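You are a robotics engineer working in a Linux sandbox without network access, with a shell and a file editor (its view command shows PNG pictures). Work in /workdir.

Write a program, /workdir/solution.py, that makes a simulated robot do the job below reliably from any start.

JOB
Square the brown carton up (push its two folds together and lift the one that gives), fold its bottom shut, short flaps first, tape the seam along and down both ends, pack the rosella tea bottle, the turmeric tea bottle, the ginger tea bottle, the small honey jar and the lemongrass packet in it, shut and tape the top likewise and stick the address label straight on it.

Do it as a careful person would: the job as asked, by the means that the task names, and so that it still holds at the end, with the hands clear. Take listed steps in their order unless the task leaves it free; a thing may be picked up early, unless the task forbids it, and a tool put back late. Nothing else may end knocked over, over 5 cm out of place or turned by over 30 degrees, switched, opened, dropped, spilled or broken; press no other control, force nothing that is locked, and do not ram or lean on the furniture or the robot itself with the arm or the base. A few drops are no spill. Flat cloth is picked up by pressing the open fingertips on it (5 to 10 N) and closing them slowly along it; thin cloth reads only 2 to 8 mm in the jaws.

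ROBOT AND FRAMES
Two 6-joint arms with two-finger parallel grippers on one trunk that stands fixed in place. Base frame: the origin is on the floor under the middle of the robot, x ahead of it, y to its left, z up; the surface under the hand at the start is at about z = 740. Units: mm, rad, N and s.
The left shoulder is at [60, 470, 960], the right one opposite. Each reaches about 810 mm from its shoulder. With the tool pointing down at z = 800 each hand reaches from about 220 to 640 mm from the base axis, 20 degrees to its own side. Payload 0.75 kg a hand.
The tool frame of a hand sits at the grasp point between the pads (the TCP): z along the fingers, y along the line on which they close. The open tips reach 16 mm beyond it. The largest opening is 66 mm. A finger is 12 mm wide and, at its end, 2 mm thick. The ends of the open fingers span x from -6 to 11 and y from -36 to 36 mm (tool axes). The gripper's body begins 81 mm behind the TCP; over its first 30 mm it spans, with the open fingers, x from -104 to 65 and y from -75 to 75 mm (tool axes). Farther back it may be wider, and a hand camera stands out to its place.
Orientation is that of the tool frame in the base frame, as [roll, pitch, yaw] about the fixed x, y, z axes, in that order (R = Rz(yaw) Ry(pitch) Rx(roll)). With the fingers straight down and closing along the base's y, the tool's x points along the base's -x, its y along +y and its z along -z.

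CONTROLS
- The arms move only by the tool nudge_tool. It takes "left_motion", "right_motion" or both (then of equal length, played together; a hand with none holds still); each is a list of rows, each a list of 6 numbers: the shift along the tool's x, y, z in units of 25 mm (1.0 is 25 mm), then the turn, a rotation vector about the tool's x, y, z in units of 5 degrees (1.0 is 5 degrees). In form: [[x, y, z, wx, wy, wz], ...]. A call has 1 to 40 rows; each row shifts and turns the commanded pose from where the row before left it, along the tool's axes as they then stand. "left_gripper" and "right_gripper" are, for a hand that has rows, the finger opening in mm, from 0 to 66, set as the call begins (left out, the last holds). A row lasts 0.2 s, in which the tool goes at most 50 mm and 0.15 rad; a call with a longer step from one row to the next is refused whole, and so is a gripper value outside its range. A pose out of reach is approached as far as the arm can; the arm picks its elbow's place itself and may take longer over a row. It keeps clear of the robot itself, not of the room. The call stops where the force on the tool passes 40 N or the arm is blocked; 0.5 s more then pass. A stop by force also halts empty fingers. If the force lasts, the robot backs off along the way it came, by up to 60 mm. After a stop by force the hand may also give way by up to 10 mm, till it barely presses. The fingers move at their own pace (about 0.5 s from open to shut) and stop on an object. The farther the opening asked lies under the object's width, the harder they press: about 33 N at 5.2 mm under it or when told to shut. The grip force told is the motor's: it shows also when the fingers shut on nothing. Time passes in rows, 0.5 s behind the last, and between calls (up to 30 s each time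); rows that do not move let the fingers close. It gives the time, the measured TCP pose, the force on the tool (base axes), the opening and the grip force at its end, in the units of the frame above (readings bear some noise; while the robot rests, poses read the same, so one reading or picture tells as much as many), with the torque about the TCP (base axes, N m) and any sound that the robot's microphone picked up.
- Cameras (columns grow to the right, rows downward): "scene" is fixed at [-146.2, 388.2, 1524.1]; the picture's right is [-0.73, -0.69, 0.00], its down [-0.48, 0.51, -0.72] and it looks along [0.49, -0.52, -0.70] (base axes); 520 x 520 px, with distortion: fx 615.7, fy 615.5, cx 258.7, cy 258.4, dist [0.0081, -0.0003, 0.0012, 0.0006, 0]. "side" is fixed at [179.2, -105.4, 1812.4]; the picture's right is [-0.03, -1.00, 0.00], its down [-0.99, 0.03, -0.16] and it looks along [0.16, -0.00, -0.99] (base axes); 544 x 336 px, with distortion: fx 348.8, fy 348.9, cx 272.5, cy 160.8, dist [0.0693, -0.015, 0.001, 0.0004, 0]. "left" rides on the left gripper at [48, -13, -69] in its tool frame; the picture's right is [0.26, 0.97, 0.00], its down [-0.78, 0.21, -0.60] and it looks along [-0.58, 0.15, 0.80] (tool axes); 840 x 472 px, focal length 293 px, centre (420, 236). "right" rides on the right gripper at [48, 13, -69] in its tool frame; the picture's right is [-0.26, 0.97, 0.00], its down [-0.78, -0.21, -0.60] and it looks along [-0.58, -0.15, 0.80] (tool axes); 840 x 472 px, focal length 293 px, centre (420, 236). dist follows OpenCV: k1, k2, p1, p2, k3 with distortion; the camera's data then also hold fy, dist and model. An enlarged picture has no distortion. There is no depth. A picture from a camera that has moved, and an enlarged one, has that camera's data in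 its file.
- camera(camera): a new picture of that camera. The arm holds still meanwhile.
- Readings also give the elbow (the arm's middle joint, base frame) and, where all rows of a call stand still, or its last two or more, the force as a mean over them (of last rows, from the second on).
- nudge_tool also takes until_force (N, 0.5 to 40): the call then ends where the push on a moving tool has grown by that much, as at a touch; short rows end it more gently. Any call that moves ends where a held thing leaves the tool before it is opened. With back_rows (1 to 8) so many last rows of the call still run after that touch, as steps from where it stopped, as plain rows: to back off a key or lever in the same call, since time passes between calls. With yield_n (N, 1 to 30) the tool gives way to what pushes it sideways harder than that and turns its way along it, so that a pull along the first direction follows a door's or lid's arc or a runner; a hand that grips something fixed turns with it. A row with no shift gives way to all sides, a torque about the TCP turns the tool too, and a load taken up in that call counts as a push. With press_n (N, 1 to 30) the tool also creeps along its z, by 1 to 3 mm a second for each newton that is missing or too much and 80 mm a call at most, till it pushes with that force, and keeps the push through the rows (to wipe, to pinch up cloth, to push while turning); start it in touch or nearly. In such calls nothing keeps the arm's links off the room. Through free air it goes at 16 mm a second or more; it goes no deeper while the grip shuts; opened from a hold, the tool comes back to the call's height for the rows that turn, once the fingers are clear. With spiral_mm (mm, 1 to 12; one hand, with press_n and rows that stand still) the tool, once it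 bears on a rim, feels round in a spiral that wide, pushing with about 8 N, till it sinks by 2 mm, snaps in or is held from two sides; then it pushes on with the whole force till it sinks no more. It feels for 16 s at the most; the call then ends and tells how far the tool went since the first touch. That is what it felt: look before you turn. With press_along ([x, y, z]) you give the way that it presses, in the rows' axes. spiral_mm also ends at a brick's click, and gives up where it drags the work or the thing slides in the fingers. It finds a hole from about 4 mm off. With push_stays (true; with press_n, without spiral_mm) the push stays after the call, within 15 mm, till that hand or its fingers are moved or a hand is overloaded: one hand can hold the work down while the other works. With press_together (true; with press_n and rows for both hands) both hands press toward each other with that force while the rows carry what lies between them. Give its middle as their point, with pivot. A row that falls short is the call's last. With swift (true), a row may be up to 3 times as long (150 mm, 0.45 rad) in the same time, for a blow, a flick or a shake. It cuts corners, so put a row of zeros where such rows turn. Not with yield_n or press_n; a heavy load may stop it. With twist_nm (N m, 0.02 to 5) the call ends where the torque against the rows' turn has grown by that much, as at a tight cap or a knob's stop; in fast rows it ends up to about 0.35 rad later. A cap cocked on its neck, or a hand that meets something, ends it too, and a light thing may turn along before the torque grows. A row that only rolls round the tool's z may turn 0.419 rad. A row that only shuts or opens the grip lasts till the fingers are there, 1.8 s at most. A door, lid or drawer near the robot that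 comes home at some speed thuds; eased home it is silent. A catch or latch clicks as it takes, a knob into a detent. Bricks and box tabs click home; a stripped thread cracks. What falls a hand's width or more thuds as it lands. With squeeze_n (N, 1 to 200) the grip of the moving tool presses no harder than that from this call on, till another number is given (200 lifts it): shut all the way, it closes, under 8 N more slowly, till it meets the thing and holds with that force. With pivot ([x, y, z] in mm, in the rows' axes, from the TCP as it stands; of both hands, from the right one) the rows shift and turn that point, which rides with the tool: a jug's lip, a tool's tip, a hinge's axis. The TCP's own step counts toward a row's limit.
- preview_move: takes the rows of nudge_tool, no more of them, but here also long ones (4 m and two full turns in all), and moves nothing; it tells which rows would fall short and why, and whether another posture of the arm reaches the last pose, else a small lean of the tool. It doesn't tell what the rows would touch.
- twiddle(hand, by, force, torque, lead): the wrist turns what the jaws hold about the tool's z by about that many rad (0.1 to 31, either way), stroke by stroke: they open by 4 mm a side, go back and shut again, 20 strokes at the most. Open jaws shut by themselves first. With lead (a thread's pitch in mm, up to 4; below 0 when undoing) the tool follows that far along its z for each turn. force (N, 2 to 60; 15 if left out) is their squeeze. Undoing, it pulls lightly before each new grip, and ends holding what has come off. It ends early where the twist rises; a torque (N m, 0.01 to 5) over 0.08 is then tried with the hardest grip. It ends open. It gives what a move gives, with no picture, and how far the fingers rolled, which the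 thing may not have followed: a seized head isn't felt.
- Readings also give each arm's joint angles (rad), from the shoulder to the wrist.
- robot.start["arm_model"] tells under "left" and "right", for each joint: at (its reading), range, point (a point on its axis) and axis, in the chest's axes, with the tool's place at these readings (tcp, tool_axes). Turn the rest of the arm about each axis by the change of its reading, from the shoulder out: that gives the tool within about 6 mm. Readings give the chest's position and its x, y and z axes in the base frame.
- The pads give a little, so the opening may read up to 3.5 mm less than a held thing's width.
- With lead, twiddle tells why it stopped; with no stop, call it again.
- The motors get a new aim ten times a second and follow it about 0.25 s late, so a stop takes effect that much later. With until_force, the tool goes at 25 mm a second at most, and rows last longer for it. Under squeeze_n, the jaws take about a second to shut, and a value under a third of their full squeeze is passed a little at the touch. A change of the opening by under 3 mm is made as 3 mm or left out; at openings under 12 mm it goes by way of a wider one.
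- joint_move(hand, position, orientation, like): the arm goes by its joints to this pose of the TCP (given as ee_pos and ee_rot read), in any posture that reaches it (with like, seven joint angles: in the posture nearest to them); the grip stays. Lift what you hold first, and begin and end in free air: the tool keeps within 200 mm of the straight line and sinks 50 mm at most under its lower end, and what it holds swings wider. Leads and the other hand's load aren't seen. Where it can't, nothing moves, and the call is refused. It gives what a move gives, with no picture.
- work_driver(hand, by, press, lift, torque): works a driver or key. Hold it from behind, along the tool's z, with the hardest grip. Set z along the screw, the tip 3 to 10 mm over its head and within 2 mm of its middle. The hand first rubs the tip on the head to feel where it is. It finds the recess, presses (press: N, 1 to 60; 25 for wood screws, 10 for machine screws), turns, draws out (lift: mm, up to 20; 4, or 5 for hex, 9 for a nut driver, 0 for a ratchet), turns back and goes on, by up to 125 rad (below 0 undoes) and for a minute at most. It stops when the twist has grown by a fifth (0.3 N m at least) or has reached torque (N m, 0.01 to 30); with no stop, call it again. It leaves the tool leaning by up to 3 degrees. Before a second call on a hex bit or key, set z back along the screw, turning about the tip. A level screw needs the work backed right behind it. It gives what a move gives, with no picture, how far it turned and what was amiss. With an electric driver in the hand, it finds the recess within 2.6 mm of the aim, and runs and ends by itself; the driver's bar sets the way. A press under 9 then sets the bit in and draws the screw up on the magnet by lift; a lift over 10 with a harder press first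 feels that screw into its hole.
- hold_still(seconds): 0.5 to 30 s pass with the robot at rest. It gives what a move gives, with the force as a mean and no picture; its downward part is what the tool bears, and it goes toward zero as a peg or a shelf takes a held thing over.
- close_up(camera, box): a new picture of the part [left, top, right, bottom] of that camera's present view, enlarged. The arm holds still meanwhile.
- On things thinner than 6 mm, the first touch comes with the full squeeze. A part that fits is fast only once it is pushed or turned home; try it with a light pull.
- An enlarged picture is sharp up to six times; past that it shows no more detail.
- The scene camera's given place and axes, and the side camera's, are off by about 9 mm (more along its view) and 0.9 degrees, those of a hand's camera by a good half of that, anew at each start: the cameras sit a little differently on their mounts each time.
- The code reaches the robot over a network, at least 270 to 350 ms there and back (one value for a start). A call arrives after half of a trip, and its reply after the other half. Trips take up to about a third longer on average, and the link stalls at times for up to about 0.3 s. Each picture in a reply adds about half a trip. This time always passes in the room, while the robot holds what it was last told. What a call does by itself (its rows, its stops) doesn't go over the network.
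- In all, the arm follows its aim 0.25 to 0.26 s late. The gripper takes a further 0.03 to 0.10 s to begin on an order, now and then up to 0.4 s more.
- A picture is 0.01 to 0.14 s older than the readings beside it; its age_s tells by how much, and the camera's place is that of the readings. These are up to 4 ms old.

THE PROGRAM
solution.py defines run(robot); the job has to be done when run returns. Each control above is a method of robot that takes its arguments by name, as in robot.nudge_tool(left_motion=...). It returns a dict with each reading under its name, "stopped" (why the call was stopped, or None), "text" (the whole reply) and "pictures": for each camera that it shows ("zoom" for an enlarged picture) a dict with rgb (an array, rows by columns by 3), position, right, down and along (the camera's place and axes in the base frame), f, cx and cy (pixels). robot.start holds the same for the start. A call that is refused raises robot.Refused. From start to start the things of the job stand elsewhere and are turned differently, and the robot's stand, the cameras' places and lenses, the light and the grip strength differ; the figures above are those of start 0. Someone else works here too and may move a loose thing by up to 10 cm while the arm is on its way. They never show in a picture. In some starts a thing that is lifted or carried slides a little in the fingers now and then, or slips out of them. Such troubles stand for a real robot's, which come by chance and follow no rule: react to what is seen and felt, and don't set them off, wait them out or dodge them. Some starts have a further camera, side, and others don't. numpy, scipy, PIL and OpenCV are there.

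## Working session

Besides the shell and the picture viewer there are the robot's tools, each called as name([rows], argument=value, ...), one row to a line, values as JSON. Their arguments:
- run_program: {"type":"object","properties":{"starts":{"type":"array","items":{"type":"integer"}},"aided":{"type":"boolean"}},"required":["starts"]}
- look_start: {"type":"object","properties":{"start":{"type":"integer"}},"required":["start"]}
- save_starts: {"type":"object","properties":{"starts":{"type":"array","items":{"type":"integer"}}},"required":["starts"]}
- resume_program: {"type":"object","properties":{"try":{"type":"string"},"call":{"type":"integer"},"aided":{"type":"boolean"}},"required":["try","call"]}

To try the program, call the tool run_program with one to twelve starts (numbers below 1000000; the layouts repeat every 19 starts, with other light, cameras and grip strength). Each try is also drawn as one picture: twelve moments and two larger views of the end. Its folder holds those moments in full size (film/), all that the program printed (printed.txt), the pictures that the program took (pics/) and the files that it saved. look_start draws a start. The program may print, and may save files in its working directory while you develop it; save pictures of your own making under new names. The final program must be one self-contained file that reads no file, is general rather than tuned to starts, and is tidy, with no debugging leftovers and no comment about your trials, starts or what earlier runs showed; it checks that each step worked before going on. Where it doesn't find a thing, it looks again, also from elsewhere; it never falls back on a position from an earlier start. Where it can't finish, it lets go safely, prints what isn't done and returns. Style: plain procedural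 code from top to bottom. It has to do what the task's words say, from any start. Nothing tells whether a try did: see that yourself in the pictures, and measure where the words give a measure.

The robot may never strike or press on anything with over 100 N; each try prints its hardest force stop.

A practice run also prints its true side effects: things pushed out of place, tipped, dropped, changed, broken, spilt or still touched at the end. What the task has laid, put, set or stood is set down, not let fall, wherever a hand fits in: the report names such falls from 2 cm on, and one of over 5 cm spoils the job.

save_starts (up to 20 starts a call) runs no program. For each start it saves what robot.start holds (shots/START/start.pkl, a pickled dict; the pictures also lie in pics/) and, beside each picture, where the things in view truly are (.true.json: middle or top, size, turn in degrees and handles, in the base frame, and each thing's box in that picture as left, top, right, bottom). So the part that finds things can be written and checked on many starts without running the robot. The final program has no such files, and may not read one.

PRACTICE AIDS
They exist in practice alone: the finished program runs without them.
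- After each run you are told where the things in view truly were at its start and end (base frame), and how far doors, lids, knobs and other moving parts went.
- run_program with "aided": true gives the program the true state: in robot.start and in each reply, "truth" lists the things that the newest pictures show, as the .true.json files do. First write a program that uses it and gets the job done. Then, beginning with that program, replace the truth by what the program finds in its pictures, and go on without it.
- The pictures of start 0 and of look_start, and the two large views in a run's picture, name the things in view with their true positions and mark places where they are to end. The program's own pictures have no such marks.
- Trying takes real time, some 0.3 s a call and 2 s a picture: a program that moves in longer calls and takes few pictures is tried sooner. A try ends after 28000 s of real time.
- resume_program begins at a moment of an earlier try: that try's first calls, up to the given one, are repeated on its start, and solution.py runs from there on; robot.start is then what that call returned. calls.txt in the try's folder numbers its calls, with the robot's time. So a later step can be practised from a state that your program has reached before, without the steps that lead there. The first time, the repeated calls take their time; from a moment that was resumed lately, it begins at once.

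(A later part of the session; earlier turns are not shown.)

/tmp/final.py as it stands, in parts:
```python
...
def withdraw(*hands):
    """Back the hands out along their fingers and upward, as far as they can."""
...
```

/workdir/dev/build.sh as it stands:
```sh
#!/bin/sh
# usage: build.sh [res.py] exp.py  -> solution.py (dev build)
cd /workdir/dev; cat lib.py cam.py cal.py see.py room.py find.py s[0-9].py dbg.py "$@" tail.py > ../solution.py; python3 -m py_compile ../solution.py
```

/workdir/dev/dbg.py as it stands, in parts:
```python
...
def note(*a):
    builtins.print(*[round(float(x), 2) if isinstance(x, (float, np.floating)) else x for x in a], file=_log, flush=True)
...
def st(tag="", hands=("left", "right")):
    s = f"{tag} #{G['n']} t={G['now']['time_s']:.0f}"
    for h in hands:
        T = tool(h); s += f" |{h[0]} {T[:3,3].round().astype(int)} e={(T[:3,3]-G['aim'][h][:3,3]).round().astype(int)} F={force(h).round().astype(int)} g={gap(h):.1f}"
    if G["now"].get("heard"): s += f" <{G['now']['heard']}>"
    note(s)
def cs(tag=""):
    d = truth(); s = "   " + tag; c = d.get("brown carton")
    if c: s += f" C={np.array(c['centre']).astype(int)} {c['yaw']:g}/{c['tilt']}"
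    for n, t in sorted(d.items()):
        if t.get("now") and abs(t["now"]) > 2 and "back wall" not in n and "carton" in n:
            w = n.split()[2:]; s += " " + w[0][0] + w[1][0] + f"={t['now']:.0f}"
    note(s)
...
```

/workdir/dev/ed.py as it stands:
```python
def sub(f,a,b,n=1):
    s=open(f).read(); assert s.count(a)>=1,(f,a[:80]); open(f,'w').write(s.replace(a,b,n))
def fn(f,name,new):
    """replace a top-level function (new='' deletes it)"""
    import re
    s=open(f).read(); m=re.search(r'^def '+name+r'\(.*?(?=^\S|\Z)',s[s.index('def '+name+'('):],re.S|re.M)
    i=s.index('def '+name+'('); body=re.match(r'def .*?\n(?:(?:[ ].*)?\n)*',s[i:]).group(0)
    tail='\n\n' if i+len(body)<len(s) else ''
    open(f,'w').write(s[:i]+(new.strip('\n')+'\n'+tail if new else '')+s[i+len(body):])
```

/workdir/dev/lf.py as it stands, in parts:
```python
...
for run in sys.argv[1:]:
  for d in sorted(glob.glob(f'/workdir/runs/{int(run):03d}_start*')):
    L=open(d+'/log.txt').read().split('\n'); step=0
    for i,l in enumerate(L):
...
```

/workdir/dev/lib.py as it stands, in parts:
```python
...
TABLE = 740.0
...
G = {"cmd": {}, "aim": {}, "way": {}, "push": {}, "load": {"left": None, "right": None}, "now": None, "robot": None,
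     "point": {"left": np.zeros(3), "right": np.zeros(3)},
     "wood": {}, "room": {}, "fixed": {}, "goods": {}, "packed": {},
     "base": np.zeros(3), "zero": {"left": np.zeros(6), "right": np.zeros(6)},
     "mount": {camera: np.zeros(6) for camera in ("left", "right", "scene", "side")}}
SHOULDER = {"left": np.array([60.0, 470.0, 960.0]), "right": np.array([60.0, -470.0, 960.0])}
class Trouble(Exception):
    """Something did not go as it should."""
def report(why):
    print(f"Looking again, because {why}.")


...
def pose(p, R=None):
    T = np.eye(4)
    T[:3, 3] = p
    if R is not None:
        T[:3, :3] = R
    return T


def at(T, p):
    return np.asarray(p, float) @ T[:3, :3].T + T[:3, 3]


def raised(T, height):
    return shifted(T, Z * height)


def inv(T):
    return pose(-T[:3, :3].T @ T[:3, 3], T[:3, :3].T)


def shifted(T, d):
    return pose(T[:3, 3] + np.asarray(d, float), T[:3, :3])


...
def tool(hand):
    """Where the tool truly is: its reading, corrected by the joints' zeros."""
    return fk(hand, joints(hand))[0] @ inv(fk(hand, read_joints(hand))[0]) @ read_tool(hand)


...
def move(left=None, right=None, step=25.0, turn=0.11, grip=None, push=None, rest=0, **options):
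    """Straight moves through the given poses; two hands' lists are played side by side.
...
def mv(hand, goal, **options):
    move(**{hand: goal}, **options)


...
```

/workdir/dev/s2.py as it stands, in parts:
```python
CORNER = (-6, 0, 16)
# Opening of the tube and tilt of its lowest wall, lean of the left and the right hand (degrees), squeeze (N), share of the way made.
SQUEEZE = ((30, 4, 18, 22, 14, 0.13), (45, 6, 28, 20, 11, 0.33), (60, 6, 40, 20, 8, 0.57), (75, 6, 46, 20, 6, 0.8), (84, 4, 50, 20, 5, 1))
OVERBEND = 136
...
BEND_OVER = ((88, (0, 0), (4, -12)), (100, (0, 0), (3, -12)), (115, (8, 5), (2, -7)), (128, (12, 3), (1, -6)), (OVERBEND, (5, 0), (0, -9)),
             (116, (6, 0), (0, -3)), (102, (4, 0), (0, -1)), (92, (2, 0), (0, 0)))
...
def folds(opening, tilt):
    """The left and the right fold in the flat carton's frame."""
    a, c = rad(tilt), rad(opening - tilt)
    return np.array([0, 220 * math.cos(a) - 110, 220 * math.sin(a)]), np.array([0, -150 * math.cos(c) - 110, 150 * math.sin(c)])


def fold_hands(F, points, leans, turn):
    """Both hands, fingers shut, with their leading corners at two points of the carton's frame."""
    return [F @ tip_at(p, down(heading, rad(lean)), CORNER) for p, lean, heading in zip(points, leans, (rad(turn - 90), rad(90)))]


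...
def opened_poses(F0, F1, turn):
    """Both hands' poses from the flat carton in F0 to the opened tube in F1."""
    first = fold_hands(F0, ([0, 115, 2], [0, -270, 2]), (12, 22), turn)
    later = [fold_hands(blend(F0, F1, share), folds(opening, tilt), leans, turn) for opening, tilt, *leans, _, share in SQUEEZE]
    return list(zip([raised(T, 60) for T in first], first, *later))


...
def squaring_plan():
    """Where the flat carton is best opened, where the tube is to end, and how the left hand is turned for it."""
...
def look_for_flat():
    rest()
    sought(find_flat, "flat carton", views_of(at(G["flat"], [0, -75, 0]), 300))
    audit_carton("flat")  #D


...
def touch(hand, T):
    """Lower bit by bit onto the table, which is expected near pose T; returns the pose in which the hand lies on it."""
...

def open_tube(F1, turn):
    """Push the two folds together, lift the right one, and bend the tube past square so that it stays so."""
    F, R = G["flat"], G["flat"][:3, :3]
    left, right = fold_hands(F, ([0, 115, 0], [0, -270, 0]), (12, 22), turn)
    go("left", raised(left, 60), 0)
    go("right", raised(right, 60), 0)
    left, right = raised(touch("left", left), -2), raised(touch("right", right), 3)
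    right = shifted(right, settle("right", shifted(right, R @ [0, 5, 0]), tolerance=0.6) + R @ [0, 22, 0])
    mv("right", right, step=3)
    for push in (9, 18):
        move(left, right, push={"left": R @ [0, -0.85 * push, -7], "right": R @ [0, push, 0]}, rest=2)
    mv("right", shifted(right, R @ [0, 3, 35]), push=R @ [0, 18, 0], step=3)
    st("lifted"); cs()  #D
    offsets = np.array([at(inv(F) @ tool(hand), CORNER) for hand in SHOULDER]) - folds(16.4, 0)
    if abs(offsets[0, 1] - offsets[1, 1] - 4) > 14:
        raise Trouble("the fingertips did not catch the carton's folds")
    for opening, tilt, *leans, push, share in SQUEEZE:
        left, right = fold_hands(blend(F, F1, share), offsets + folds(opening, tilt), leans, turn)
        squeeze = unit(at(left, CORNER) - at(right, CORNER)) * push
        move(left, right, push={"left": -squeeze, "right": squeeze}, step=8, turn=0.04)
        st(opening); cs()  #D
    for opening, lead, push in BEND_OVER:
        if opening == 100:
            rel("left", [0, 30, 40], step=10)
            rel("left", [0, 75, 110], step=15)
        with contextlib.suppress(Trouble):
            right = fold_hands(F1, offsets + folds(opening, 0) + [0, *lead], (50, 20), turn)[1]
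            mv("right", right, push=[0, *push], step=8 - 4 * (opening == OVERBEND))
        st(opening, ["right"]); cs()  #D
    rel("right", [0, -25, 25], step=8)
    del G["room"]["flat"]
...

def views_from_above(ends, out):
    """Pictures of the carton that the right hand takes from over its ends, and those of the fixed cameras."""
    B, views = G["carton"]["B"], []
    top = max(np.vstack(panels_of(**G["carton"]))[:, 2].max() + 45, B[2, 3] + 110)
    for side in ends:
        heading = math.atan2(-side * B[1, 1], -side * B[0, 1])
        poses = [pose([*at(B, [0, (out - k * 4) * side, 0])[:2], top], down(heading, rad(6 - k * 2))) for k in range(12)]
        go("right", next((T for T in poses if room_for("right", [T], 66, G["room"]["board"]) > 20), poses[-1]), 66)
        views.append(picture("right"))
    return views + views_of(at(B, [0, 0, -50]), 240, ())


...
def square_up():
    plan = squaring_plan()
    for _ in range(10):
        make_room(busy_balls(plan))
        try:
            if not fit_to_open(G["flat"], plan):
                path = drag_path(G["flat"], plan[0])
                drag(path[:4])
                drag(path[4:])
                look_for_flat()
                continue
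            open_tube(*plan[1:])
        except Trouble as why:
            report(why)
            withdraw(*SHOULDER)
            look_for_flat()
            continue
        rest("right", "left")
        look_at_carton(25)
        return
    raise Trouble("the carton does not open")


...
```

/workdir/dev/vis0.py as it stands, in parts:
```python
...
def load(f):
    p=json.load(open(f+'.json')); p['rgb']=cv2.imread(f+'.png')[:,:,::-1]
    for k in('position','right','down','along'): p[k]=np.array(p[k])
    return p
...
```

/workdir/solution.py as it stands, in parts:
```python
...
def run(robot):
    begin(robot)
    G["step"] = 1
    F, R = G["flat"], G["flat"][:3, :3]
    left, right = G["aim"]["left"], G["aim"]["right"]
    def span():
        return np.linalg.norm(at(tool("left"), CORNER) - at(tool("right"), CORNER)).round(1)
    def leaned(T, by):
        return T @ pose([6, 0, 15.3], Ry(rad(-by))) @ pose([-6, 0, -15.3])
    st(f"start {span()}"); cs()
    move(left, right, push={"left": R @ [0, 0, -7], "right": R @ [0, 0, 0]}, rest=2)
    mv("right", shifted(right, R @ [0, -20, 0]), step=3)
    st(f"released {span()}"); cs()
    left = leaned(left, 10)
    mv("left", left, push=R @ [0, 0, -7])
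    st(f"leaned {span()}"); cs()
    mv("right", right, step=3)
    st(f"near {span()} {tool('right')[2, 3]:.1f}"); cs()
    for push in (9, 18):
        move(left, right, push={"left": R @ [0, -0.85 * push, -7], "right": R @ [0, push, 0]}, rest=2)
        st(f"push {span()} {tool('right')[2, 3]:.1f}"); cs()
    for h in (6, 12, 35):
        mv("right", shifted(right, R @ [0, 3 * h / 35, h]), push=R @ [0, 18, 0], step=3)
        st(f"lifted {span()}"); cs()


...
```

```bash
cd /workdir/dev; python3 - <<'EOF'
from ed import *
sub("s2.py", "SQUEEZE = ((30, 4, 18, 22, 14, 0.13), (45, 6, 28, 20, 11, 0.33)", "SQUEEZE = ((30, 4, 24, 22, 14, 0.13), (45, 6, 30, 20, 11, 0.33)")
sub("s2.py", "([0, 115, 2], [0, -270, 2]), (12, 22), turn)", "([0, 115, 2], [0, -270, 2]), (22, 22), turn)")
sub("s2.py", '''def open_tube(F1, turn):
    """Push the two folds together, lift the right one, and bend the tube past square so that it stays so."""
    F, R = G["flat"], G["flat"][:3, :3]
    left, right = fold_hands(F, ([0, 115, 0], [0, -270, 0]), (12, 22), turn)
''', '''def fingertips(F):
    return np.array([at(inv(F) @ tool(hand), CORNER) for hand in SHOULDER])


def open_tube(F1, turn, hover):
    """Push the two folds together, lift the right one, and bend the tube past square so that it stays so."""
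    F, R = G["flat"], G["flat"][:3, :3]
    left, right = fold_hands(F, ([0, 115, 0], [0, -270, 0]), (22, 22), turn)
''')
sub("s2.py", 'raised(touch("right", right), 3)', 'raised(touch("right", right), hover)')
sub("s2.py", '''    mv("right", shifted(right, R @ [0, 3, 35]), push=R @ [0, 18, 0], step=3)
''', '''    flat, width = (left, right), math.dist(*fingertips(F))
    mv("right", shifted(right, R @ [0, 3, 35]), push=R @ [0, 18, 0], step=3)
''')
sub("s2.py", '''    offsets = np.array([at(inv(F) @ tool(hand), CORNER) for hand in SHOULDER]) - folds(16.4, 0)
''', '''    offsets = fingertips(F) - folds(16.4, 0)
''')
sub("s2.py", '''        st(opening); cs()  #D
    for opening, lead, push in BEND_OVER:
''', '''        st(f"{opening} {width - math.dist(*fingertips(F)):.1f}"); cs()  #D
        if opening == 45 and math.dist(*fingertips(F)) > width - 7:
            move(*flat, push={"left": R @ [0, -10, 0], "right": R @ [0, 10, 0]}, step=8, turn=0.04)
            move(*flat, rest=2)
            raise Trouble("the carton's folds do not give")
    for opening, lead, push in BEND_OVER:
''')
sub("s2.py", '''    plan = squaring_plan()
    for _ in range(10):
''', '''    plan, hovers = squaring_plan(), itertools.cycle((3, 6, 2, 4))
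    for _ in range(12):
''')
sub("s2.py", "open_tube(*plan[1:])", "open_tube(*plan[1:], next(hovers))")
EOF
sed -n '/^def withdraw/,/^def /p' room.py; sed -n '/^def run/,$p' s6.py; cat mkres.py; grep -n "" ../runs/086_start34/calls.txt | sed -n 108,124p | cut -c1-140
```

```text
def withdraw(*hands):
    """Back the hands out along their fingers and upward, as far as they can."""
    for hand in hands:
        back = -G["aim"][hand][:3, 2]
        for shift in (40 * back + 30 * Z, 40 * back, 20 * back):
            if ik(hand, shifted(G["aim"][hand], shift)) is not None:
                rel(hand, shift, step=10)
                break


def tip_at(point, R, end=(4, 0, 16)):
def run(robot):
    begin(robot)
    for i, (name, step) in enumerate(STEPS):
        if i < G.get("step", 0) or i > G.get("until", 99): continue  #D
        G["step"] = i; note("==", i, name, G["n"], round(G["now"]["time_s"]))  #D
        try:
            step()
        except Exception as why:
            note("FAILED", why, G.get("why")); raise  #D
            print(f"Stopped because {why}. Not done: {', '.join(name for name, _ in STEPS[i:])}.")
            return let_go()
    print("The carton is packed, taped and labelled.")
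#!/usr/bin/env python3
"""mkres.py run start call -> res.py holding the program's state after that call of that try"""
import sys,pickle,base64,glob,zlib
run,start,n=map(int,sys.argv[1:4])
d=glob.glob(f'/workdir/runs/{run:03d}_start{start}')[0]
R=pickle.load(open(d+'/rec.pkl','rb'))
total=len(open(d+'/calls.txt').read().strip().splitlines())
i=next(k for k,r in enumerate(R) if r['n']==n)
print(d,'calls',total,'last n',R[-1]['n'],R[i]['name'],'-> resume at call',n+total-R[-1]['n'])
assert 'G' in R[i], [r['n'] for r in R[max(0,i-5):i+6] if 'G' in r]
now=next((r['reply'] for r in R[i::-1] if 'left_ee_pos' in r['reply']),None)
tr={t['name']:dict(t,n=r['n']) for r in R[:i+1] for t in r['reply'].get('truth',[])}
open('/workdir/dev/res.py','w').write(f'''
def begin(robot):
    import base64,zlib
    g,now,tr=pickle.loads(zlib.decompress(base64.b64decode({base64.b64encode(zlib.compress(pickle.dumps((R[i]['G'],now,tr))))!r})))
    G.update(g); G["robot"]=robot; G["last"]=robot.start; G["now"]=robot.start if "left_ee_pos" in robot.start else now
    TRUTH.update(tr); G["n"]={n+total-R[-1]['n']}
''')
108:108 252.9 s nudge_tool
109:109 255.2 s joint_move
110:110 255.5 s close_up
111:111 256.1 s close_up
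112:112 256.6 s camera
113:113 257.1 s camera
114:114 260.4 s nudge_tool
115:115 261.9 s joint_move
116:116 263.5 s joint_move
117:117 264.9 s joint_move
118:118 267.1 s nudge_tool
119:119 269.1 s joint_move
120:120 270.6 s nudge_tool
121:121 272.1 s nudge_tool
122:122 273.3 s nudge_tool
123:123 274.3 s nudge_tool
124:124 275.4 s nudge_tool
```

```bash
cd /workdir/dev; ./mkres.py 86 34 114; cat > e46.py <<'EOF'


_run0, _fold_hands, _open_tube = run, fold_hands, open_tube
def fold_hands(F, points, leans, turn):
    if G.get("spoil") and tuple(leans) == (22, 22): leans = (11, 22)
    return _fold_hands(F, points, leans, turn)
def open_tube(F1, turn, hover):
    G["spoil"] = "spoil" not in G
    note("hover", hover)
    _open_tube(F1, turn, hover - G["spoil"])
_begin = begin
def begin(robot):
    _begin(robot); G["step"] = 1; G["until"] = 2
EOF
./build.sh res.py e46.py && echo ok
```

```text
/workdir/runs/086_start34 calls 171 last n 171 nudge_tool -> resume at call 114
ok
```

resume_program(try="086_start34", call=114, aided=true)

```text
start 34: the program ran to its end; ended at 507 s after 135 calls; force stops 0; side effects: none; picture: runs/090_start34/film.png
truly, at the start (base frame, mm): brown carton middle [330.0, -158.0, 742.0], turned -72.0 degrees; rosella tea bottle middle [213.0, 267.0, 795.0], turned -152.0 degrees; brown carton inside top [273.0, -176.0, 818.0], turned -72.0 degrees; turmeric tea bottle middle [267.0, 160.0, 795.0], turned -93.0 degrees; ginger tea bottle middle [346.0, 287.0, 795.0], turned -87.0 degrees; small honey jar middle [223.0, 55.0, 772.0], turned -60.0 degrees; lemongrass packet middle [336.0, 165.0, 770.0], turned 77.0 degrees; address label middle [446.0, 137.0, 815.0], turned -89.0 degrees; brown carton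 left wall middle [319.0, -125.0, 748.0], turned to 2.0 degrees (shut 90.0, open 0.0); brown carton left bottom flap middle [224.0, -155.0, 748.0], turned to 0.0 degrees (shut 90.0, open 0.0); brown carton front bottom flap middle [231.0, -190.0, 742.0], turned to 0.0 degrees (shut 90.0, open 0.0); brown carton left top flap middle [414.0, -94.0, 748.0], turned to 0.0 degrees (shut 90.0, open 0.0); brown carton front top flap middle [429.0, -126.0, 742.0], turned to 0.0 degrees (shut 90.0, open 0.0); brown carton back wall middle [376.0, -300.0, 751.0], turned to 178.0 degrees (shut 90.0, open 0.0); label feeder middle [472.0, 137.0, 777.0], turned -89.0 degrees; brown carton back bottom flap middle [277.0, -333.0, 751.0], turned to 0.0 degrees (shut 90.0, open 0.0)
truly, at the end (base frame, mm): brown carton middle [311.0, -224.0, 881.0], turned -22.0 degrees; rosella tea bottle middle [213.0, 267.0, 795.0], turned -152.0 degrees; brown carton inside top [340.0, -153.0, 941.0], turned -22.0 degrees; turmeric tea bottle middle [267.0, 160.0, 795.0], turned -93.0 degrees; ginger tea bottle middle [346.0, 287.0, 795.0], turned -87.0 degrees; small honey jar middle [272.0, 345.0, 772.0], turned -59.0 degrees; lemongrass packet middle [336.0, 165.0, 770.0], turned 77.0 degrees; address label middle [446.0, 137.0, 815.0], turned -89.0 degrees; brown carton right bottom flap middle [453.0, -200.0, 981.0], turned to 0.5 degrees (shut 90.0, open 0.0); brown carton back bottom flap middle [388.0, -91.0, 985.0], turned to 0.3 degrees (shut 90.0, open 0.0); brown carton front bottom flap middle [311.0, -223.0, 985.0], turned to 0.3 degrees (shut 90.0, open 0.0); brown carton right wall middle [453.0, -200.0, 881.0], turned to 81.5 degrees (shut 90.0, open 0.0); brown carton back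 wall middle [389.0, -91.0, 881.0], turned to 98.5 degrees (shut 90.0, open 0.0); brown carton left bottom flap middle [246.0, -115.0, 981.0], turned to -0.0 degrees (shut 90.0, open 0.0); brown carton left wall middle [246.0, -115.0, 881.0], turned to 81.5 degrees (shut 90.0, open 0.0); brown carton right top flap middle [453.0, -200.0, 782.0], turned to 0.0 degrees (shut 90.0, open 0.0)
truly, parts that move: brown carton left wall turns from 90 (shut) to 0 (open) degrees: 2 at the start, 2 to 135 on the way, 81.5 at the end; brown carton left bottom flap turns from 90 (shut) to 0 (open) degrees: 0 at the start, 0 to 0 on the way, -0 at the end; brown carton front bottom flap turns from 90 (shut) to 0 (open) degrees: 0 at the start, 0 to 0.4 on the way, 0.3 at the end; brown carton left top flap turns from 90 (shut) to 0 (open) degrees: 0 at the start, 0 to 0 on the way, 0 at the end; brown carton front top flap turns from 90 (shut) to 0 (open) degrees: 0 at the start, 0 to 1.4 on the way, 1.4 at the end; brown carton back wall turns from 90 (shut) to 0 (open) degrees: 178 at the start, 45 to 178 on the way, 98.5 at the end; brown carton back bottom flap turns from 90 (shut) to 0 (open) degrees: 0 at the start, -9.3 to 0.3 on the way, 0.3 at the end; brown carton right wall turns from 90 (shut) to 0 (open) degrees: 2 at the start, 2 to 135 on the way, 81.5 at the end
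The carton is packed, taped and labelled.
```

```bash
cd /workdir/dev; ./lj 090 34 | cut -c1-220
```

```text
## 090_start34
== 1 squaring the carton up 114 260
plan 19.5 12.0 (337,-110,-0) (337,-240,-0) 0
standing room 25.0
drag (374,-107,-2) (356,-109,-1) -18 -22.0
dragged #120 |r [355 -131 769] e=[-3 -1 0] g=66.0
drag (356,-109,-1) (337,-110,0) -18 -22.0
dragged #127 |r [338 -133 769] e=[-1 -1 0] g=66.0
flat [0, 0, 0.87] (333,-112,4)
 flat off [-0.7 -0.6] -0.6
standing room 25.0
transfer left jar 0 (227,53,-0) -> 0 (275,345,-0) lift 135 lean 0
last look jar 0.85 [0. 0.7] 0.0
took jar #143 |l [226 54 796] e=[-1 1 -2] g=48.6
held jar [0. 0. -0.5] 0.69
 held off: before [-1.5 1.2 -1.2] after [-1.5 1.2 -1.2] tilt 0 0.3 0.3
set 1 #157 |l [275 344 796] e=[1 -2 2] g=48.6
hover 3
touch -1 2.6 #180 |l [322 11 757] e=[-1 -1 4] g=0.0
touch 3 5.9 #186 |r [353 -392 758] e=[-1 1 3] g=0.0
lifted #193 |l [323 13 757] e=[-1 1 2] g=0.0 |r [350 -365 795] e=[-1 2 1] g=0.0 C=[331 -103 742] -85.1/0 lw=14 rw=14
30 10.6 #194 |l [324 0 767] e=[0 1 -2] g=0.0 |r [349 -371 820] e=[2 1 2] g=0.0 C=[332 -118 748] -86.1/3 lw=28 rw=28
45 25.9 #195 |l [329 -23 779] e=[2 2 3] g=0.0 |r [344 -378 850] e=[1 2 2] g=0.0 C=[334 -143 754] -87.1/6 lw=44 rw=44
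60 44.1 #196 |l [336 -50 775] e=[6 4 2] g=0.0 |r [340 -381 876] e=[1 1 2] g=0.0 C=[339 -172 753] -89.1/6 lw=58 rw=58
75 68.8 #197 |l [340 -78 774] e=[7 6 2] g=0.0 |r [337 -375 896] e=[1 2 3] g=0.0 C=[342 -201 754] -91.1/6 lw=74 rw=74
84 84.2 #198 |l [347 -101 765] e=[11 6 2] g=0.0 |r [336 -374 905] e=[1 1 4] g=0.0 C=[347 -225 750] -93.1/4 lw=82 rw=82
88 #199 |r [338 -353 908] e=[3 1 6] g=0.0 C=[347 -226 750] -93.1/4 lw=91 rw=91
100 #202 |r [339 -317 907] e=[5 5 7] g=0.0 C=[346 -225 742] -93.1/0 lw=100 rw=100
115 #203 |r [334 -276 894] e=[-1 1 0] g=0.0 C=[339 -228 742] -94.1/0 lw=117 rw=117
128 #204 |r [331 -247 870] e=[-4 -2 -4] g=0.0 C=[337 -225 742] -94.1/0 lw=132 rw=132
136 #205 |r [333 -240 860] e=[-1 -4 3] g=0.0 C=[339 -221 742] -94.1/0 lw=135 rw=135
116 #206 |r [333 -277 886] e=[-1 0 -1] g=0.0 C=[341 -212 742] -94.1/0 lw=114 rw=114
102 #207 |r [334 -314 899] e=[-1 0 0] g=0.0 C=[341 -212 742] -94.1/0 lw=98 rw=98
92 #208 |r [334 -342 904] e=[0 0 1] g=0.0 C=[341 -212 742] -94.1/0 lw=87 rw=87
carton 0.51 #222 (273,-216,-4) shear -6 flaps [0 0 0 0] | off [-2.6 -0.5 -0.1] yaw 0.2 th 84 [0.0, 0.3, -0.0, 0.5]
== 2 standing it up 222 441
standing room 25.0
pinch #230 |l [211 -168 897] e=[0 -2 2] g=11.9 C=[341 -212 742] -94.1/0 lw=83 rw=83
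tipped #232 |l [302 -172 993] e=[0 0 -3] g=2.5 C=[357 -209 799] -94.1/25 lw=82 rw=82
carried #233 |l [340 -73 1029] e=[-2 -1 -1] g=2.5 C=[313 -221 888] -23.1/87 bb=-2 lw=82 rw=82
carton 0.55 #249 (353,-159,68) shear -9 flaps [0 2 1 0] | off [-0.8 0.8 0.5] yaw 0.1 th 82 [0.3, 0.3, -0.0, 0.5]
END 249 505 MB 251
```

```bash
cd /workdir/dev; ./mkres.py 86 34 139; python3 - <<'EOF'
import re
s=open('s2.py').read()
src=s[s.index("def open_tube("):s.index("def views_from_above")]
a=src.index('    left, right = fold_hands(F, ([0, 115, 0]'); b=src.index('    flat, width =')
src=(src[:a]+'    left, right = G["aim"]["left"], G["aim"]["right"]\n'+src[b:]).replace("def open_tube(","def open_rest(")
open('e46.py','w').write("\n\n"+src+'''
def run(robot):
    begin(robot); G["step"] = 1
    try:
        open_rest(pose([337, -240, TABLE]), 0, 3)
    except Trouble as why:
        report(why); st("back"); cs()
        withdraw(*SHOULDER); st("withdrawn"); cs()
        look_for_flat()
    square_up()
''')
EOF
./build.sh res.py e46.py && echo ok
```

```text
/workdir/runs/086_start34 calls 171 last n 171 nudge_tool -> resume at call 139
ok
```

resume_program(try="086_start34", call=139, aided=true)

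```text
start 34: the program ran to its end; ended at 775 s after 288 calls; force stops 0; side effects: none; picture: runs/091_start34/film.png
truly, at the start (base frame, mm): brown carton middle [330.0, -158.0, 742.0], turned -72.0 degrees; rosella tea bottle middle [213.0, 267.0, 795.0], turned -152.0 degrees; brown carton inside top [273.0, -176.0, 818.0], turned -72.0 degrees; turmeric tea bottle middle [267.0, 160.0, 795.0], turned -93.0 degrees; ginger tea bottle middle [346.0, 287.0, 795.0], turned -87.0 degrees; small honey jar middle [223.0, 55.0, 772.0], turned -60.0 degrees; lemongrass packet middle [336.0, 165.0, 770.0], turned 77.0 degrees; address label middle [446.0, 137.0, 815.0], turned -89.0 degrees; brown carton left wall middle [319.0, -125.0, 748.0], turned to 2.0 degrees (shut 90.0, open 0.0); brown carton left bottom flap middle [224.0, -155.0, 748.0], turned to 0.0 degrees (shut 90.0, open 0.0); brown carton front bottom flap middle [231.0, -190.0, 742.0], turned to 0.0 degrees (shut 90.0, open 0.0); brown carton left top flap middle [414.0, -94.0, 748.0], turned to 0.0 degrees (shut 90.0, open 0.0); brown carton front top flap middle [429.0, -126.0, 742.0], turned to 0.0 degrees (shut 90.0, open 0.0); brown carton back wall middle [376.0, -300.0, 751.0], turned to 178.0 degrees (shut 90.0, open 0.0); label feeder middle [472.0, 137.0, 777.0], turned -89.0 degrees; brown carton back bottom flap middle [277.0, -333.0, 751.0], turned to 0.0 degrees (shut 90.0, open 0.0)
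truly, at the end (base frame, mm): brown carton middle [333.0, -214.0, 742.0], turned -93.0 degrees; rosella tea bottle middle [213.0, 267.0, 795.0], turned -152.0 degrees; brown carton inside top [274.0, -211.0, 818.0], turned -93.0 degrees; turmeric tea bottle middle [586.0, 379.0, 795.0], turned -93.0 degrees; ginger tea bottle middle [346.0, 287.0, 795.0], turned -87.0 degrees; small honey jar middle [223.0, 55.0, 772.0], turned -60.0 degrees; lemongrass packet middle [288.0, 168.0, 770.0], turned 76.0 degrees; address label middle [446.0, 137.0, 815.0], turned -89.0 degrees; brown carton back bottom flap middle [229.0, -224.0, 895.0], turned to 0.0 degrees (shut 90.0, open 0.0); brown carton back wall middle [333.0, -230.0, 895.0], turned to 96.3 degrees (shut 90.0, open 0.0); brown carton right bottom flap middle [227.0, -328.0, 818.0], turned to 0.4 degrees (shut 90.0, open 0.0); brown carton right wall middle [327.0, -333.0, 818.0], turned to 83.7 degrees (shut 90.0, open 0.0); brown carton back top flap middle [436.0, -235.0, 895.0], turned to -0.8 degrees (shut 90.0, open 0.0); brown carton right top flap middle [427.0, -339.0, 818.0], turned to 0.0 degrees (shut 90.0, open 0.0); brown carton front bottom flap middle [230.0, -208.0, 742.0], turned to 0.2 degrees (shut 90.0, open 0.0); brown carton left bottom flap middle [239.0, -105.0, 818.0], turned to -0.0 degrees (shut 90.0, open 0.0)
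truly, parts that move: brown carton left wall turns from 90 (shut) to 0 (open) degrees: 2 at the start, 2 to 135 on the way, 83.7 at the end; brown carton left bottom flap turns from 90 (shut) to 0 (open) degrees: 0 at the start, 0 to 0 on the way, -0 at the end; brown carton front bottom flap turns from 90 (shut) to 0 (open) degrees: 0 at the start, 0 to 0.4 on the way, 0.2 at the end; brown carton left top flap turns from 90 (shut) to 0 (open) degrees: 0 at the start, 0 to 0 on the way, 0 at the end; brown carton front top flap turns from 90 (shut) to 0 (open) degrees: 0 at the start, 0 to 0 on the way, 0 at the end; brown carton back wall turns from 90 (shut) to 0 (open) degrees: 178 at the start, 45 to 178 on the way, 96.3 at the end; brown carton back bottom flap turns from 90 (shut) to 0 (open) degrees: 0 at the start, -0.1 to 0 on the way, 0 at the end; brown carton right wall turns from 90 (shut) to 0 (open) degrees: 2 at the start, 2 to 135 on the way, 83.7 at the end
```

```bash
cd /workdir/dev; ./lj 091 34 | cut -c1-220
```

```text
## 091_start34
lifted #140 |l [376 17 757] e=[-1 0 2] g=0.0 |r [364 -363 796] e=[-2 2 1] g=0.0 C=[374 -98 753] -92.1/6
30 1.1 #141 |l [371 8 758] e=[0 6 -12] g=0.0 |r [360 -371 819] e=[0 0 0] g=0.0 C=[370 -109 761] -91.1/10
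45 0.9 #142 |l [372 -10 767] e=[9 13 -10] g=0.0 |r [355 -386 847] e=[1 -7 -1] g=0.0 C=[369 -128 776] -92.1/12
TROUBLE the carton's folds do not give
back #144 |l [375 14 758] e=[-2 -3 3] g=0.0 |r [366 -368 759] e=[1 0 -1] g=0.0 C=[375 -101 742] -91.1/0
withdrawn #146 |l [377 27 823] e=[0 2 -1] g=0.0 |r [363 -382 826] e=[-3 0 -1] g=0.0 C=[374 -101 742] -91.1/0
flat [0.82, 0.45, 0.33] (374,-101,-1)
 flat off [-1.3 0.2] -0.1
plan 19.5 11.9 (337,-110,-0) (337,-240,-0) 0
standing room 25.0
drag (374,-101,-1) (355,-106,-1) -18 -72.0
dragged #161 |r [357 -178 769] e=[0 0 0] g=65.3
drag (355,-106,-1) (337,-110,0) -18 -72.0
dragged #168 |r [341 -182 769] e=[1 0 0] g=65.3
flat [0.83, 0.83, 0.25] (341,-110,-0)
 flat off [-0.4 0.2] -0.1
standing room 25.0
transfer left bottle 2 0 (271,158,-0) -> 0 (590,375,-0) lift 90 lean 0
last look bottle 0.88 [-0.2 0.1] 0.0
took bottle 2 #184 |l [270 159 845] e=[-1 1 -2] g=29.0
held bottle 2 [-0.6 -0.5 0.7] 0.7
 held off: before [-0.5 -0.5 -0.5] after [-0.5 -0.5 -0.5] tilt 0 0.0 0.0
set -0 #196 |l [589 378 845] e=[0 2 1] g=29.0
 missing ['jar'] 4
 missing ['jar'] 5
 jar 0 0.92 0.52
transfer left packet 0 (340,163,77) -> 0 (290,165,77) lift 30 lean 0
last look packet 0.81 [-0.4 0.1] 0.7
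took packet #226 |l [340 164 793] e=[0 0 -1] g=44.1
held packet [-0.2 -0.5 -0.] 0.74
 held off: before [0.3 -0.8 0.2] after [0.3 -0.8 0.2] tilt 0 0.4 0.4
set 0 #236 |l [292 165 793] e=[1 0 2] g=44.2
 missing ['jar'] 4
 missing ['jar'] 5
 jar 0 0.93 0.52
touch 1 5.4 #272 |l [340 16 758] e=[-2 -1 4] g=0.0
touch 3 5.9 #278 |r [338 -391 759] e=[-2 1 3] g=0.0
lifted #285 |l [344 16 758] e=[2 0 2] g=0.0 |r [341 -366 796] e=[-1 0 1] g=0.0 C=[343 -102 754] -90.1/6
30 -0.3 #286 |l [345 7 767] e=[2 8 -6] g=0.0 |r [339 -374 819] e=[-1 0 -1] g=0.0 C=[343 -111 767] -91.1/8
45 0.1 #287 |l [349 -13 773] e=[7 13 -6] g=0.0 |r [340 -391 847] e=[0 -10 -2] g=0.0 C=[346 -131 780] -91.1/11
TROUBLE the carton's folds do not give
flat [0.83, 0.83, 0.29] (341,-103,-0)
 flat off [-2. -0.4] -0.4
standing room 25.0
drag (341,-103,-0) (339,-106,-0) -2 -72.0
dragged #306 |r [341 -177 769] e=[0 1 0] g=65.7
drag (339,-106,-0) (337,-110,0) -2 -72.0
dragged #313 |r [340 -180 769] e=[0 2 0] g=65.7
flat [0.84, 0.84, 0.26] (338,-107,-0)
 flat off [-2. -0.2] -0.3
standing room 25.0
touch 3 5.3 #332 |l [336 18 758] e=[-3 -1 2] g=0.0
touch 3 6.0 #338 |r [335 -389 759] e=[-1 0 3] g=0.0
lifted #343 |l [309 -5 761] e=[-30 -24 5] g=0.0 |r [327 -341 801] e=[-9 23 2] g=0.0 C=[326 -120 742] -84.1/0
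TROUBLE the fingertips did not catch the carton's folds
flat [0.84, 0.31, 0.21] (326,-121,6)
 flat off [-0.9 -0.5] -0.1
standing room 25.0
drag (326,-121,6) (354,-115,2) 28 73.0
dragged #360 |r [351 -41 766] e=[-3 1 -1] g=64.8
drag (354,-115,2) (337,-110,0) -17 -173.0
dragged #367 |r [341 -283 768] e=[1 0 0] g=65.1
flat [0.83, 0.83, 0.47] (344,-110,-3)
 flat off [-0.5 -0.5] -0.1
standing room 25.0
touch 5 5.3 #385 |l [349 16 758] e=[-2 -1 0] g=0.0
touch 3 6.0 #391 |r [326 -391 759] e=[-3 0 3] g=0.0
lifted #398 |l [350 16 758] e=[-2 -1 2] g=0.0 |r [328 -364 796] e=[-1 2 0] g=0.0 C=[344 -102 742] -93.1/0 lw=15 rw=15
30 10.8 #399 |l [350 3 773] e=[3 4 0] g=0.0 |r [328 -368 819] e=[-1 3 0] g=0.0 C=[344 -115 750] -94.1/4 lw=29 rw=29
45 26.2 #400 |l [351 -24 784] e=[6 3 5] g=0.0 |r [329 -378 849] e=[-2 2 1] g=0.0 C=[344 -143 756] -94.1/7 lw=45 rw=45
60 44.1 #401 |l [349 -51 779] e=[7 5 2] g=0.0 |r [332 -382 875] e=[-1 1 0] g=0.0 C=[343 -173 755] -93.1/7 lw=58 rw=58
75 69.1 #402 |l [349 -79 777] e=[11 6 2] g=0.0 |r [336 -377 896] e=[2 1 2] g=0.0 C=[342 -202 755] -93.1/7 lw=74 rw=74
84 84.3 #403 |l [347 -103 767] e=[12 7 1] g=0.0 |r [338 -376 905] e=[3 1 3] g=0.0 C=[342 -226 751] -93.1/5 lw=82 rw=82
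88 #404 |r [339 -355 908] e=[4 1 4] g=0.0 C=[342 -227 751] -93.1/5 lw=91 rw=91
100 #407 |r [340 -320 908] e=[5 4 6] g=0.0 C=[341 -226 742] -93.1/0 lw=99 rw=99
115 #408 |r [334 -278 894] e=[-1 1 -1] g=0.0 C=[333 -230 742] -93.1/0 lw=117 rw=117
128 #409 |r [332 -248 871] e=[-3 -2 -4] g=0.0 C=[332 -230 742] -94.1/0 lw=133 rw=133
136 #410 |r [336 -242 862] e=[1 -4 4] g=0.0 C=[335 -224 742] -93.1/0 lw=135 rw=135
116 #411 |r [334 -280 887] e=[-1 -2 -2] g=0.0 C=[336 -216 742] -93.1/0 lw=114 rw=114
102 #412 |r [335 -316 900] e=[-1 -1 0] g=0.0 C=[336 -216 742] -93.1/0 lw=98 rw=98
92 #413 |r [336 -343 905] e=[1 0 1] g=0.0 C=[336 -216 742] -93.1/0 lw=87 rw=87
carton 0.50 #427 (270,-220,-3) shear -6 flaps [0 0 0 0] | off [-0.8 0.5 -0.1] yaw -0.2 th 84 [0.0, 0.2, -0.0, 0.4]
END 427 773 MB 231
```

```bash
cd /workdir/dev; cat t19.py | head -50; sed -n 1,35p dbg.py
```

```text
exec(open('/workdir/dev/kp.py').read())
for run,s,ns in ((82,9,(259,286,460)),(82,6,None)):
  for k in kept(run,s,'carton')[:None if ns else 2]:
    if ns and k['n'] not in ns: continue
    v=use(k); bel=dict(G['carton']); print(s,k['n'],show_frame(bel['B']),bel['shear'],bel['flaps'])
    for search,turn,sh in ((25,0,0),(45,0,0),(45,0,-8),(45,0,-16),(60,0,-8),(60,0,-16),(60,0,-22),(100,0,0)):
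        place_carton(**dict(bel,B=nudged(bel['B'],[0,0,turn]),shear=bel['shear']+sh)); t=time.time()
        sc=fit_carton(v,search,0 if k['G']['step']==1 else 15); print('  ',search,turn,sh,round(float(sc),2),show_frame(G['carton']['B']),round(G['carton']['shear']),G['carton']['flaps'].round(),round(time.time()-t,1))


import time, pickle, json, builtins, copy
_log = open("log.txt", "w")
np.set_printoptions(precision=1, suppress=True, linewidth=220)
def note(*a):
    builtins.print(*[round(float(x), 2) if isinstance(x, (float, np.floating)) else x for x in a], file=_log, flush=True)
import resource
def show_frame(T): return f"({T[0,3]:.0f},{T[1,3]:.0f},{deg(math.atan2(-T[0,1],T[1,1])):.0f})"
REC, KEPT, TRUTH = [], [], {}
G["n"] = 0
def state():
    return copy.deepcopy({k: ({c: {a: b for a, b in w.items() if a not in ("rgb", "truth")} for c, w in v.items()} if k == "fixed" else v) for k, v in G.items() if k not in ("robot", "now", "last")})
_call = call
def call(name, **args):
    if REC and name not in ("camera", "close_up") or REC and REC[-1]["name"] not in ("camera", "close_up"): REC[-1]["G"] = state()
    r = _call(name, **args)
    G["n"] += 1
    REC.append({"name": name, "args": args, "n": G["n"], "reply": {k: v for k, v in r.items() if k not in ("pictures", "text")}})
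    for t in r.get("truth", []): TRUTH[t["name"]] = dict(t, n=G["n"])
    return r
_picture = picture
def picture(camera, box=None):
    v = _picture(camera, box); v["file"] = f"{G['n']:03d}_{'zoom' if box else camera}"; return v
def truth(name=None, age=0):
    F, d = G.get("frame", np.eye(4)), {}
    for n, t in TRUTH.items():
        if t["n"] < G["n"] - age: continue
        d[n] = t = dict(t)
        for k in ("centre", "top"):
            if t.get(k) is not None and np.ndim(t[k]) == 1: t[k] = at(F, t[k]).round(1)
        if t.get("yaw") is not None: t["yaw"] = round(t["yaw"] + deg(math.atan2(F[1, 0], F[0, 0])), 1)
    return d if name is None else d.get(name) or next((t for n, t in d.items() if n.endswith(name)), None)
def keep(tag, views):
    KEPT.append({"tag": tag, "n": G["n"], "views": [{k: v for k, v in w.items() if k not in ("rgb", "tint")} for w in views], "G": state(), "truth": truth(age=6)})
```

```bash
cd /workdir/dev; cat > t21.py <<'EOF'
import sys,glob,pickle,re,numpy as np
exec(open('lib.py').read())
np.set_printoptions(precision=1,suppress=True,linewidth=220)
for run in sys.argv[1:]:
  for d in sorted(glob.glob(f'/workdir/runs/{int(run):03d}_start*')):
    try: R={r['n']:r for r in pickle.load(open(d+'/rec.pkl','rb'))}
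    except Exception: continue
    L=open(d+'/log.txt').read().splitlines()
    t=[]
    for l in L:
        if l.startswith('touch'): t.append(int(re.search(r'#(\d+)',l)[1]))
        if l.startswith('lifted #') and len(t)>=2:
            n=int(re.search(r'#(\d+)',l)[1]); g=R[n-1]['G']; G.update(g); F=g['flat']
            def tip(k,h):
                G['now']=R[k]['reply']; return at(inv(F)@tool(h),(-2,0,15.3))
            def tr(k,name,key):
                return next((x[key] for x in R[k]['reply']['truth'] if x['name']==name),None)
            zr=tip(t[-1],'right')[2]; zl=tip(t[-2],'left')[2]
            print(d[-11:].replace('_start',' '),'lw',tr(n-1,'brown carton left wall','now'),tr(n,'brown carton left wall','now'),'| R touch %.1f'%zr,np.array([tip(k,'right')[2]-zr for k in range(n-4,n)]),'y',np.array([tip(k,'right')[1] for k in range(n-3,n+1)]),'| L touch %.1f'%zl,np.array([tip(k,'left')[2]-zl for k in (n-2,n-1)]),'span %.1f'%(tip(n-1,'left')-tip(n-1,'right'))[1], 'C z',tr(n-1,'brown carton','centre') and tr(n-1,'brown carton','centre')[2], (tr(n-1,'brown carton back wall','centre') or [0,0,0])[2])
EOF
python3 t21.py 82 83 86 90 91
```

```text
082 10 lw 2.0 14.8 | R touch 3.7 [2.9 3.4 3.  3.1] y [-255.  -253.6 -252.1 -246.6] | L touch 1.0 [-0.  -0.1] span 374.0 C z 742.0 751.0
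082 13 lw 2.0 14.3 | R touch 2.3 [3.2 1.9 2.4 2.5] y [-256.8 -256.4 -254.5 -249.7] | L touch 1.1 [ 0.1 -0.2] span 376.8 C z 742.0 751.0
082 15 lw 2.0 14.8 | R touch 2.4 [2.4 2.2 2.1 1.9] y [-252.8 -252.4 -251.  -245.6] | L touch 1.4 [0.2 0. ] span 371.0 C z 742.0 751.0
082 17 lw 2.0 14.2 | R touch 4.3 [2.5 3.4 3.1 3.1] y [-254.  -253.  -252.  -246.9] | L touch 3.2 [0.2 0.2] span 372.3 C z 742.0 751.0
082 18 lw 2.0 14.7 | R touch 2.6 [2.9 2.9 2.8 3.3] y [-252.8 -252.  -251.  -245.9] | L touch 1.5 [-0.1 -0.1] span 371.1 C z 742.0 751.0
082 21 lw 2.0 15.2 | R touch 4.8 [2.5 2.7 2.4 2.6] y [-254.1 -254.2 -254.1 -249. ] | L touch 3.4 [-0.2 -0.1] span 373.1 C z 742.0 751.0
/082 3 lw 2.0 15.0 | R touch 4.3 [3.  3.1 3.4 3.3] y [-254.  -254.  -253.3 -247.9] | L touch 2.9 [0.3 0.5] span 371.0 C z 742.0 751.0
/082 4 lw 2.0 14.4 | R touch 2.0 [2.6 2.7 3.2 3.2] y [-253.7 -252.6 -252.2 -247.3] | L touch 2.0 [-0.1 -0.2] span 370.8 C z 742.0 751.0
/082 5 lw 2.0 14.9 | R touch 4.7 [3.3 3.2 3.7 3.7] y [-254.2 -250.6 -250.2 -245.1] | L touch 2.1 [0.2 0.3] span 368.2 C z 742.0 751.0
/082 6 lw 2.0 15.1 | R touch 4.7 [3.1 3.8 3.4 3.4] y [-253.5 -253.9 -253.5 -247.6] | L touch 2.3 [-0.2 -0.3] span 372.7 C z 742.0 751.0
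/082 7 lw 2.0 15.0 | R touch 4.2 [3.8 1.2 1.6 2.2] y [-252.5 -251.9 -250.3 -244.7] | L touch 2.4 [-0.1  0.3] span 371.4 C z 742.0 751.0
/082 9 lw 2.0 14.7 | R touch 4.1 [3.4 2.2 2.8 3.2] y [-255.3 -252.4 -252.  -245.8] | L touch 2.0 [-0.1 -0.1] span 373.6 C z 742.0 751.0
083 13 lw 2.0 14.7 | R touch 2.2 [3.  1.9 2.2 2.2] y [-256.6 -256.3 -256.1 -251. ] | L touch 0.4 [0.1 0.1] span 377.1 C z 742.0 751.0
083 20 lw 2.0 15.0 | R touch 3.8 [2.7 3.  3.5 4. ] y [-254.2 -251.7 -251.3 -246.4] | L touch 1.4 [ 0.2 -0.1] span 370.5 C z 742.0 751.0
083 27 lw 2.0 14.8 | R touch 5.1 [2.5 3.2 3.4 4.2] y [-253.6 -251.2 -251.4 -246.4] | L touch 0.4 [-0.1 -0.1] span 368.4 C z 742.0 751.0
083 30 lw 2.0 15.2 | R touch 5.6 [2.4 3.  3.2 3.7] y [-253.4 -251.3 -251.3 -245.9] | L touch 2.5 [0.2 0.2] span 369.4 C z 742.0 751.0
083 31 lw 2.0 14.4 | R touch 4.1 [3.7 2.1 1.3 1.1] y [-253.3 -250.7 -250.  -245. ] | L touch 2.7 [-0.   0.1] span 369.5 C z 742.0 751.0
083 33 lw 2.0 15.4 | R touch 4.2 [1.8 2.2 2.2 2.2] y [-252.7 -249.9 -249.9 -244.7] | L touch 1.7 [-0.   0.1] span 368.5 C z 742.0 751.0
083 35 lw 2.0 15.1 | R touch 4.5 [3.5 3.3 3.5 3.7] y [-253.4 -252.2 -251.6 -245.3] | L touch 3.0 [0.3 0.3] span 369.8 C z 742.0 751.0
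083 37 lw 2.0 10.6 | R touch 2.6 [2.7 3.5 3.6 3.8] y [-253.2 -253.1 -252.1 -248. ] | L touch 0.8 [-0.1 -0.1] span 371.7 C z 742.0 751.0
083 38 lw 2.0 15.0 | R touch 5.4 [2.7 3.2 2.8 3.2] y [-252.9 -251.8 -251.3 -246. ] | L touch 3.7 [0.1 0.3] span 370.2 C z 742.0 751.0
083 40 lw 2.0 15.1 | R touch 4.6 [3.2 3.9 3.2 3.5] y [-254.3 -253.8 -253.1 -247.8] | L touch 2.8 [0.2 0.1] span 373.6 C z 742.0 751.0
/083 6 lw 2.0 15.1 | R touch 4.7 [3.2 3.3 3.2 3.7] y [-254.  -253.2 -253.2 -248. ] | L touch 2.4 [-0.3 -0.4] span 372.4 C z 742.0 751.0
/083 9 lw 2.0 14.6 | R touch 3.4 [3.9 2.9 2.4 2.9] y [-254.2 -253.9 -253.9 -248.6] | L touch 1.4 [ 0.1 -0. ] span 374.0 C z 742.0 751.0
086 22 lw 2.0 14.9 | R touch 4.7 [2.7 3.1 2.7 3.6] y [-253.6 -253.  -252.2 -246.5] | L touch 2.3 [0.3 0.4] span 371.4 C z 742.0 751.0
086 23 lw 2.0 15.5 | R touch 2.0 [3.2 3.7 3.6 3.2] y [-252.9 -252.1 -251.9 -246.1] | L touch 0.6 [0. 0.] span 371.1 C z 742.0 751.0
086 24 lw 2.0 14.4 | R touch 4.2 [3.  2.4 2.6 2.7] y [-253.3 -251.9 -250.7 -246. ] | L touch 2.6 [0.2 0.3] span 368.1 C z 742.0 751.0
086 26 lw 2.0 14.8 | R touch 3.4 [4.  3.  2.9 3.2] y [-253.6 -251.8 -250.4 -245.7] | L touch 1.9 [-0.2  0.4] span 371.4 C z 742.0 751.0
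086 29 lw 2.0 14.4 | R touch 2.5 [2.5 2.  2.  2.1] y [-256.  -253.9 -252.  -246.7] | L touch -1.1 [-0.4 -0.3] span 373.8 C z 742.0 751.0
086 32 lw 2.0 14.4 | R touch 3.8 [2.  2.4 2.8 2.6] y [-256.  -254.7 -253.9 -248.8] | L touch 3.2 [-0.1 -0.5] span 376.4 C z 742.0 751.0
086 34 lw 2.0 2.0 | R touch 4.9 [2.5 1.3 1.8 0.2] y [-254.6 -251.3 -251.1 -248.5] | L touch 2.2 [0.5 0. ] span 370.1 C z 742.0 753.0
086 36 lw 2.0 14.4 | R touch 3.6 [3.  2.8 3.2 3.2] y [-252.8 -253.1 -252.7 -248. ] | L touch 2.7 [0.1 0. ] span 371.9 C z 742.0 751.0
086 46 lw 2.0 15.4 | R touch 4.4 [2.7 3.6 3.8 4. ] y [-253.4 -250.3 -250.2 -245.1] | L touch -0.4 [-0.1 -0.3] span 368.3 C z 742.0 751.0
086 50 lw 2.0 15.8 | R touch 3.5 [2.2 2.3 2.4 2.3] y [-253.  -250.6 -249.5 -243.6] | L touch 1.6 [0.3 0.1] span 369.8 C z 742.0 751.0
086 52 lw 2.0 15.4 | R touch 2.8 [3.2 2.2 2.6 2.7] y [-253.3 -250.4 -249.9 -244. ] | L touch 0.2 [-0.1 -0.2] span 368.8 C z 742.0 751.0
086 54 lw 2.0 15.1 | R touch 5.9 [2.7 3.2 3.3 3.7] y [-253.2 -251.5 -250.7 -245.4] | L touch 4.0 [0.2 0.5] span 369.9 C z 742.0 751.0
090 34 lw 2.0 14.4 | R touch 5.0 [1.8 1.7 1.6 1.4] y [-253.2 -251.3 -250.6 -245.7] | L touch 2.5 [-0.1 -0.4] span 371.2 C z 742.0 751.0
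091 34 lw 2.0 2.0 | R touch 5.1 [3.5 0.7 0.8 0.8] y [-253.  -251.7 -251.  -248.8] | L touch 4.5 [-0.1 -0.2] span 369.2 C z 743.0 753.0
091 34 lw 2.0 2.0 | R touch 5.1 [5.9 5.6 5.4 5.3] y [-253.2 -252.7 -252.5 -225.9] | L touch 4.5 [0.1 0. ] span 370.3 C z 742.0 751.0
091 34 lw 2.0 15.0 | R touch 5.1 [2.  2.1 1.9 1.8] y [-253.5 -252.5 -252.2 -247. ] | L touch 4.4 [ 0.  -0.1] span 370.5 C z 742.0 751.0
```

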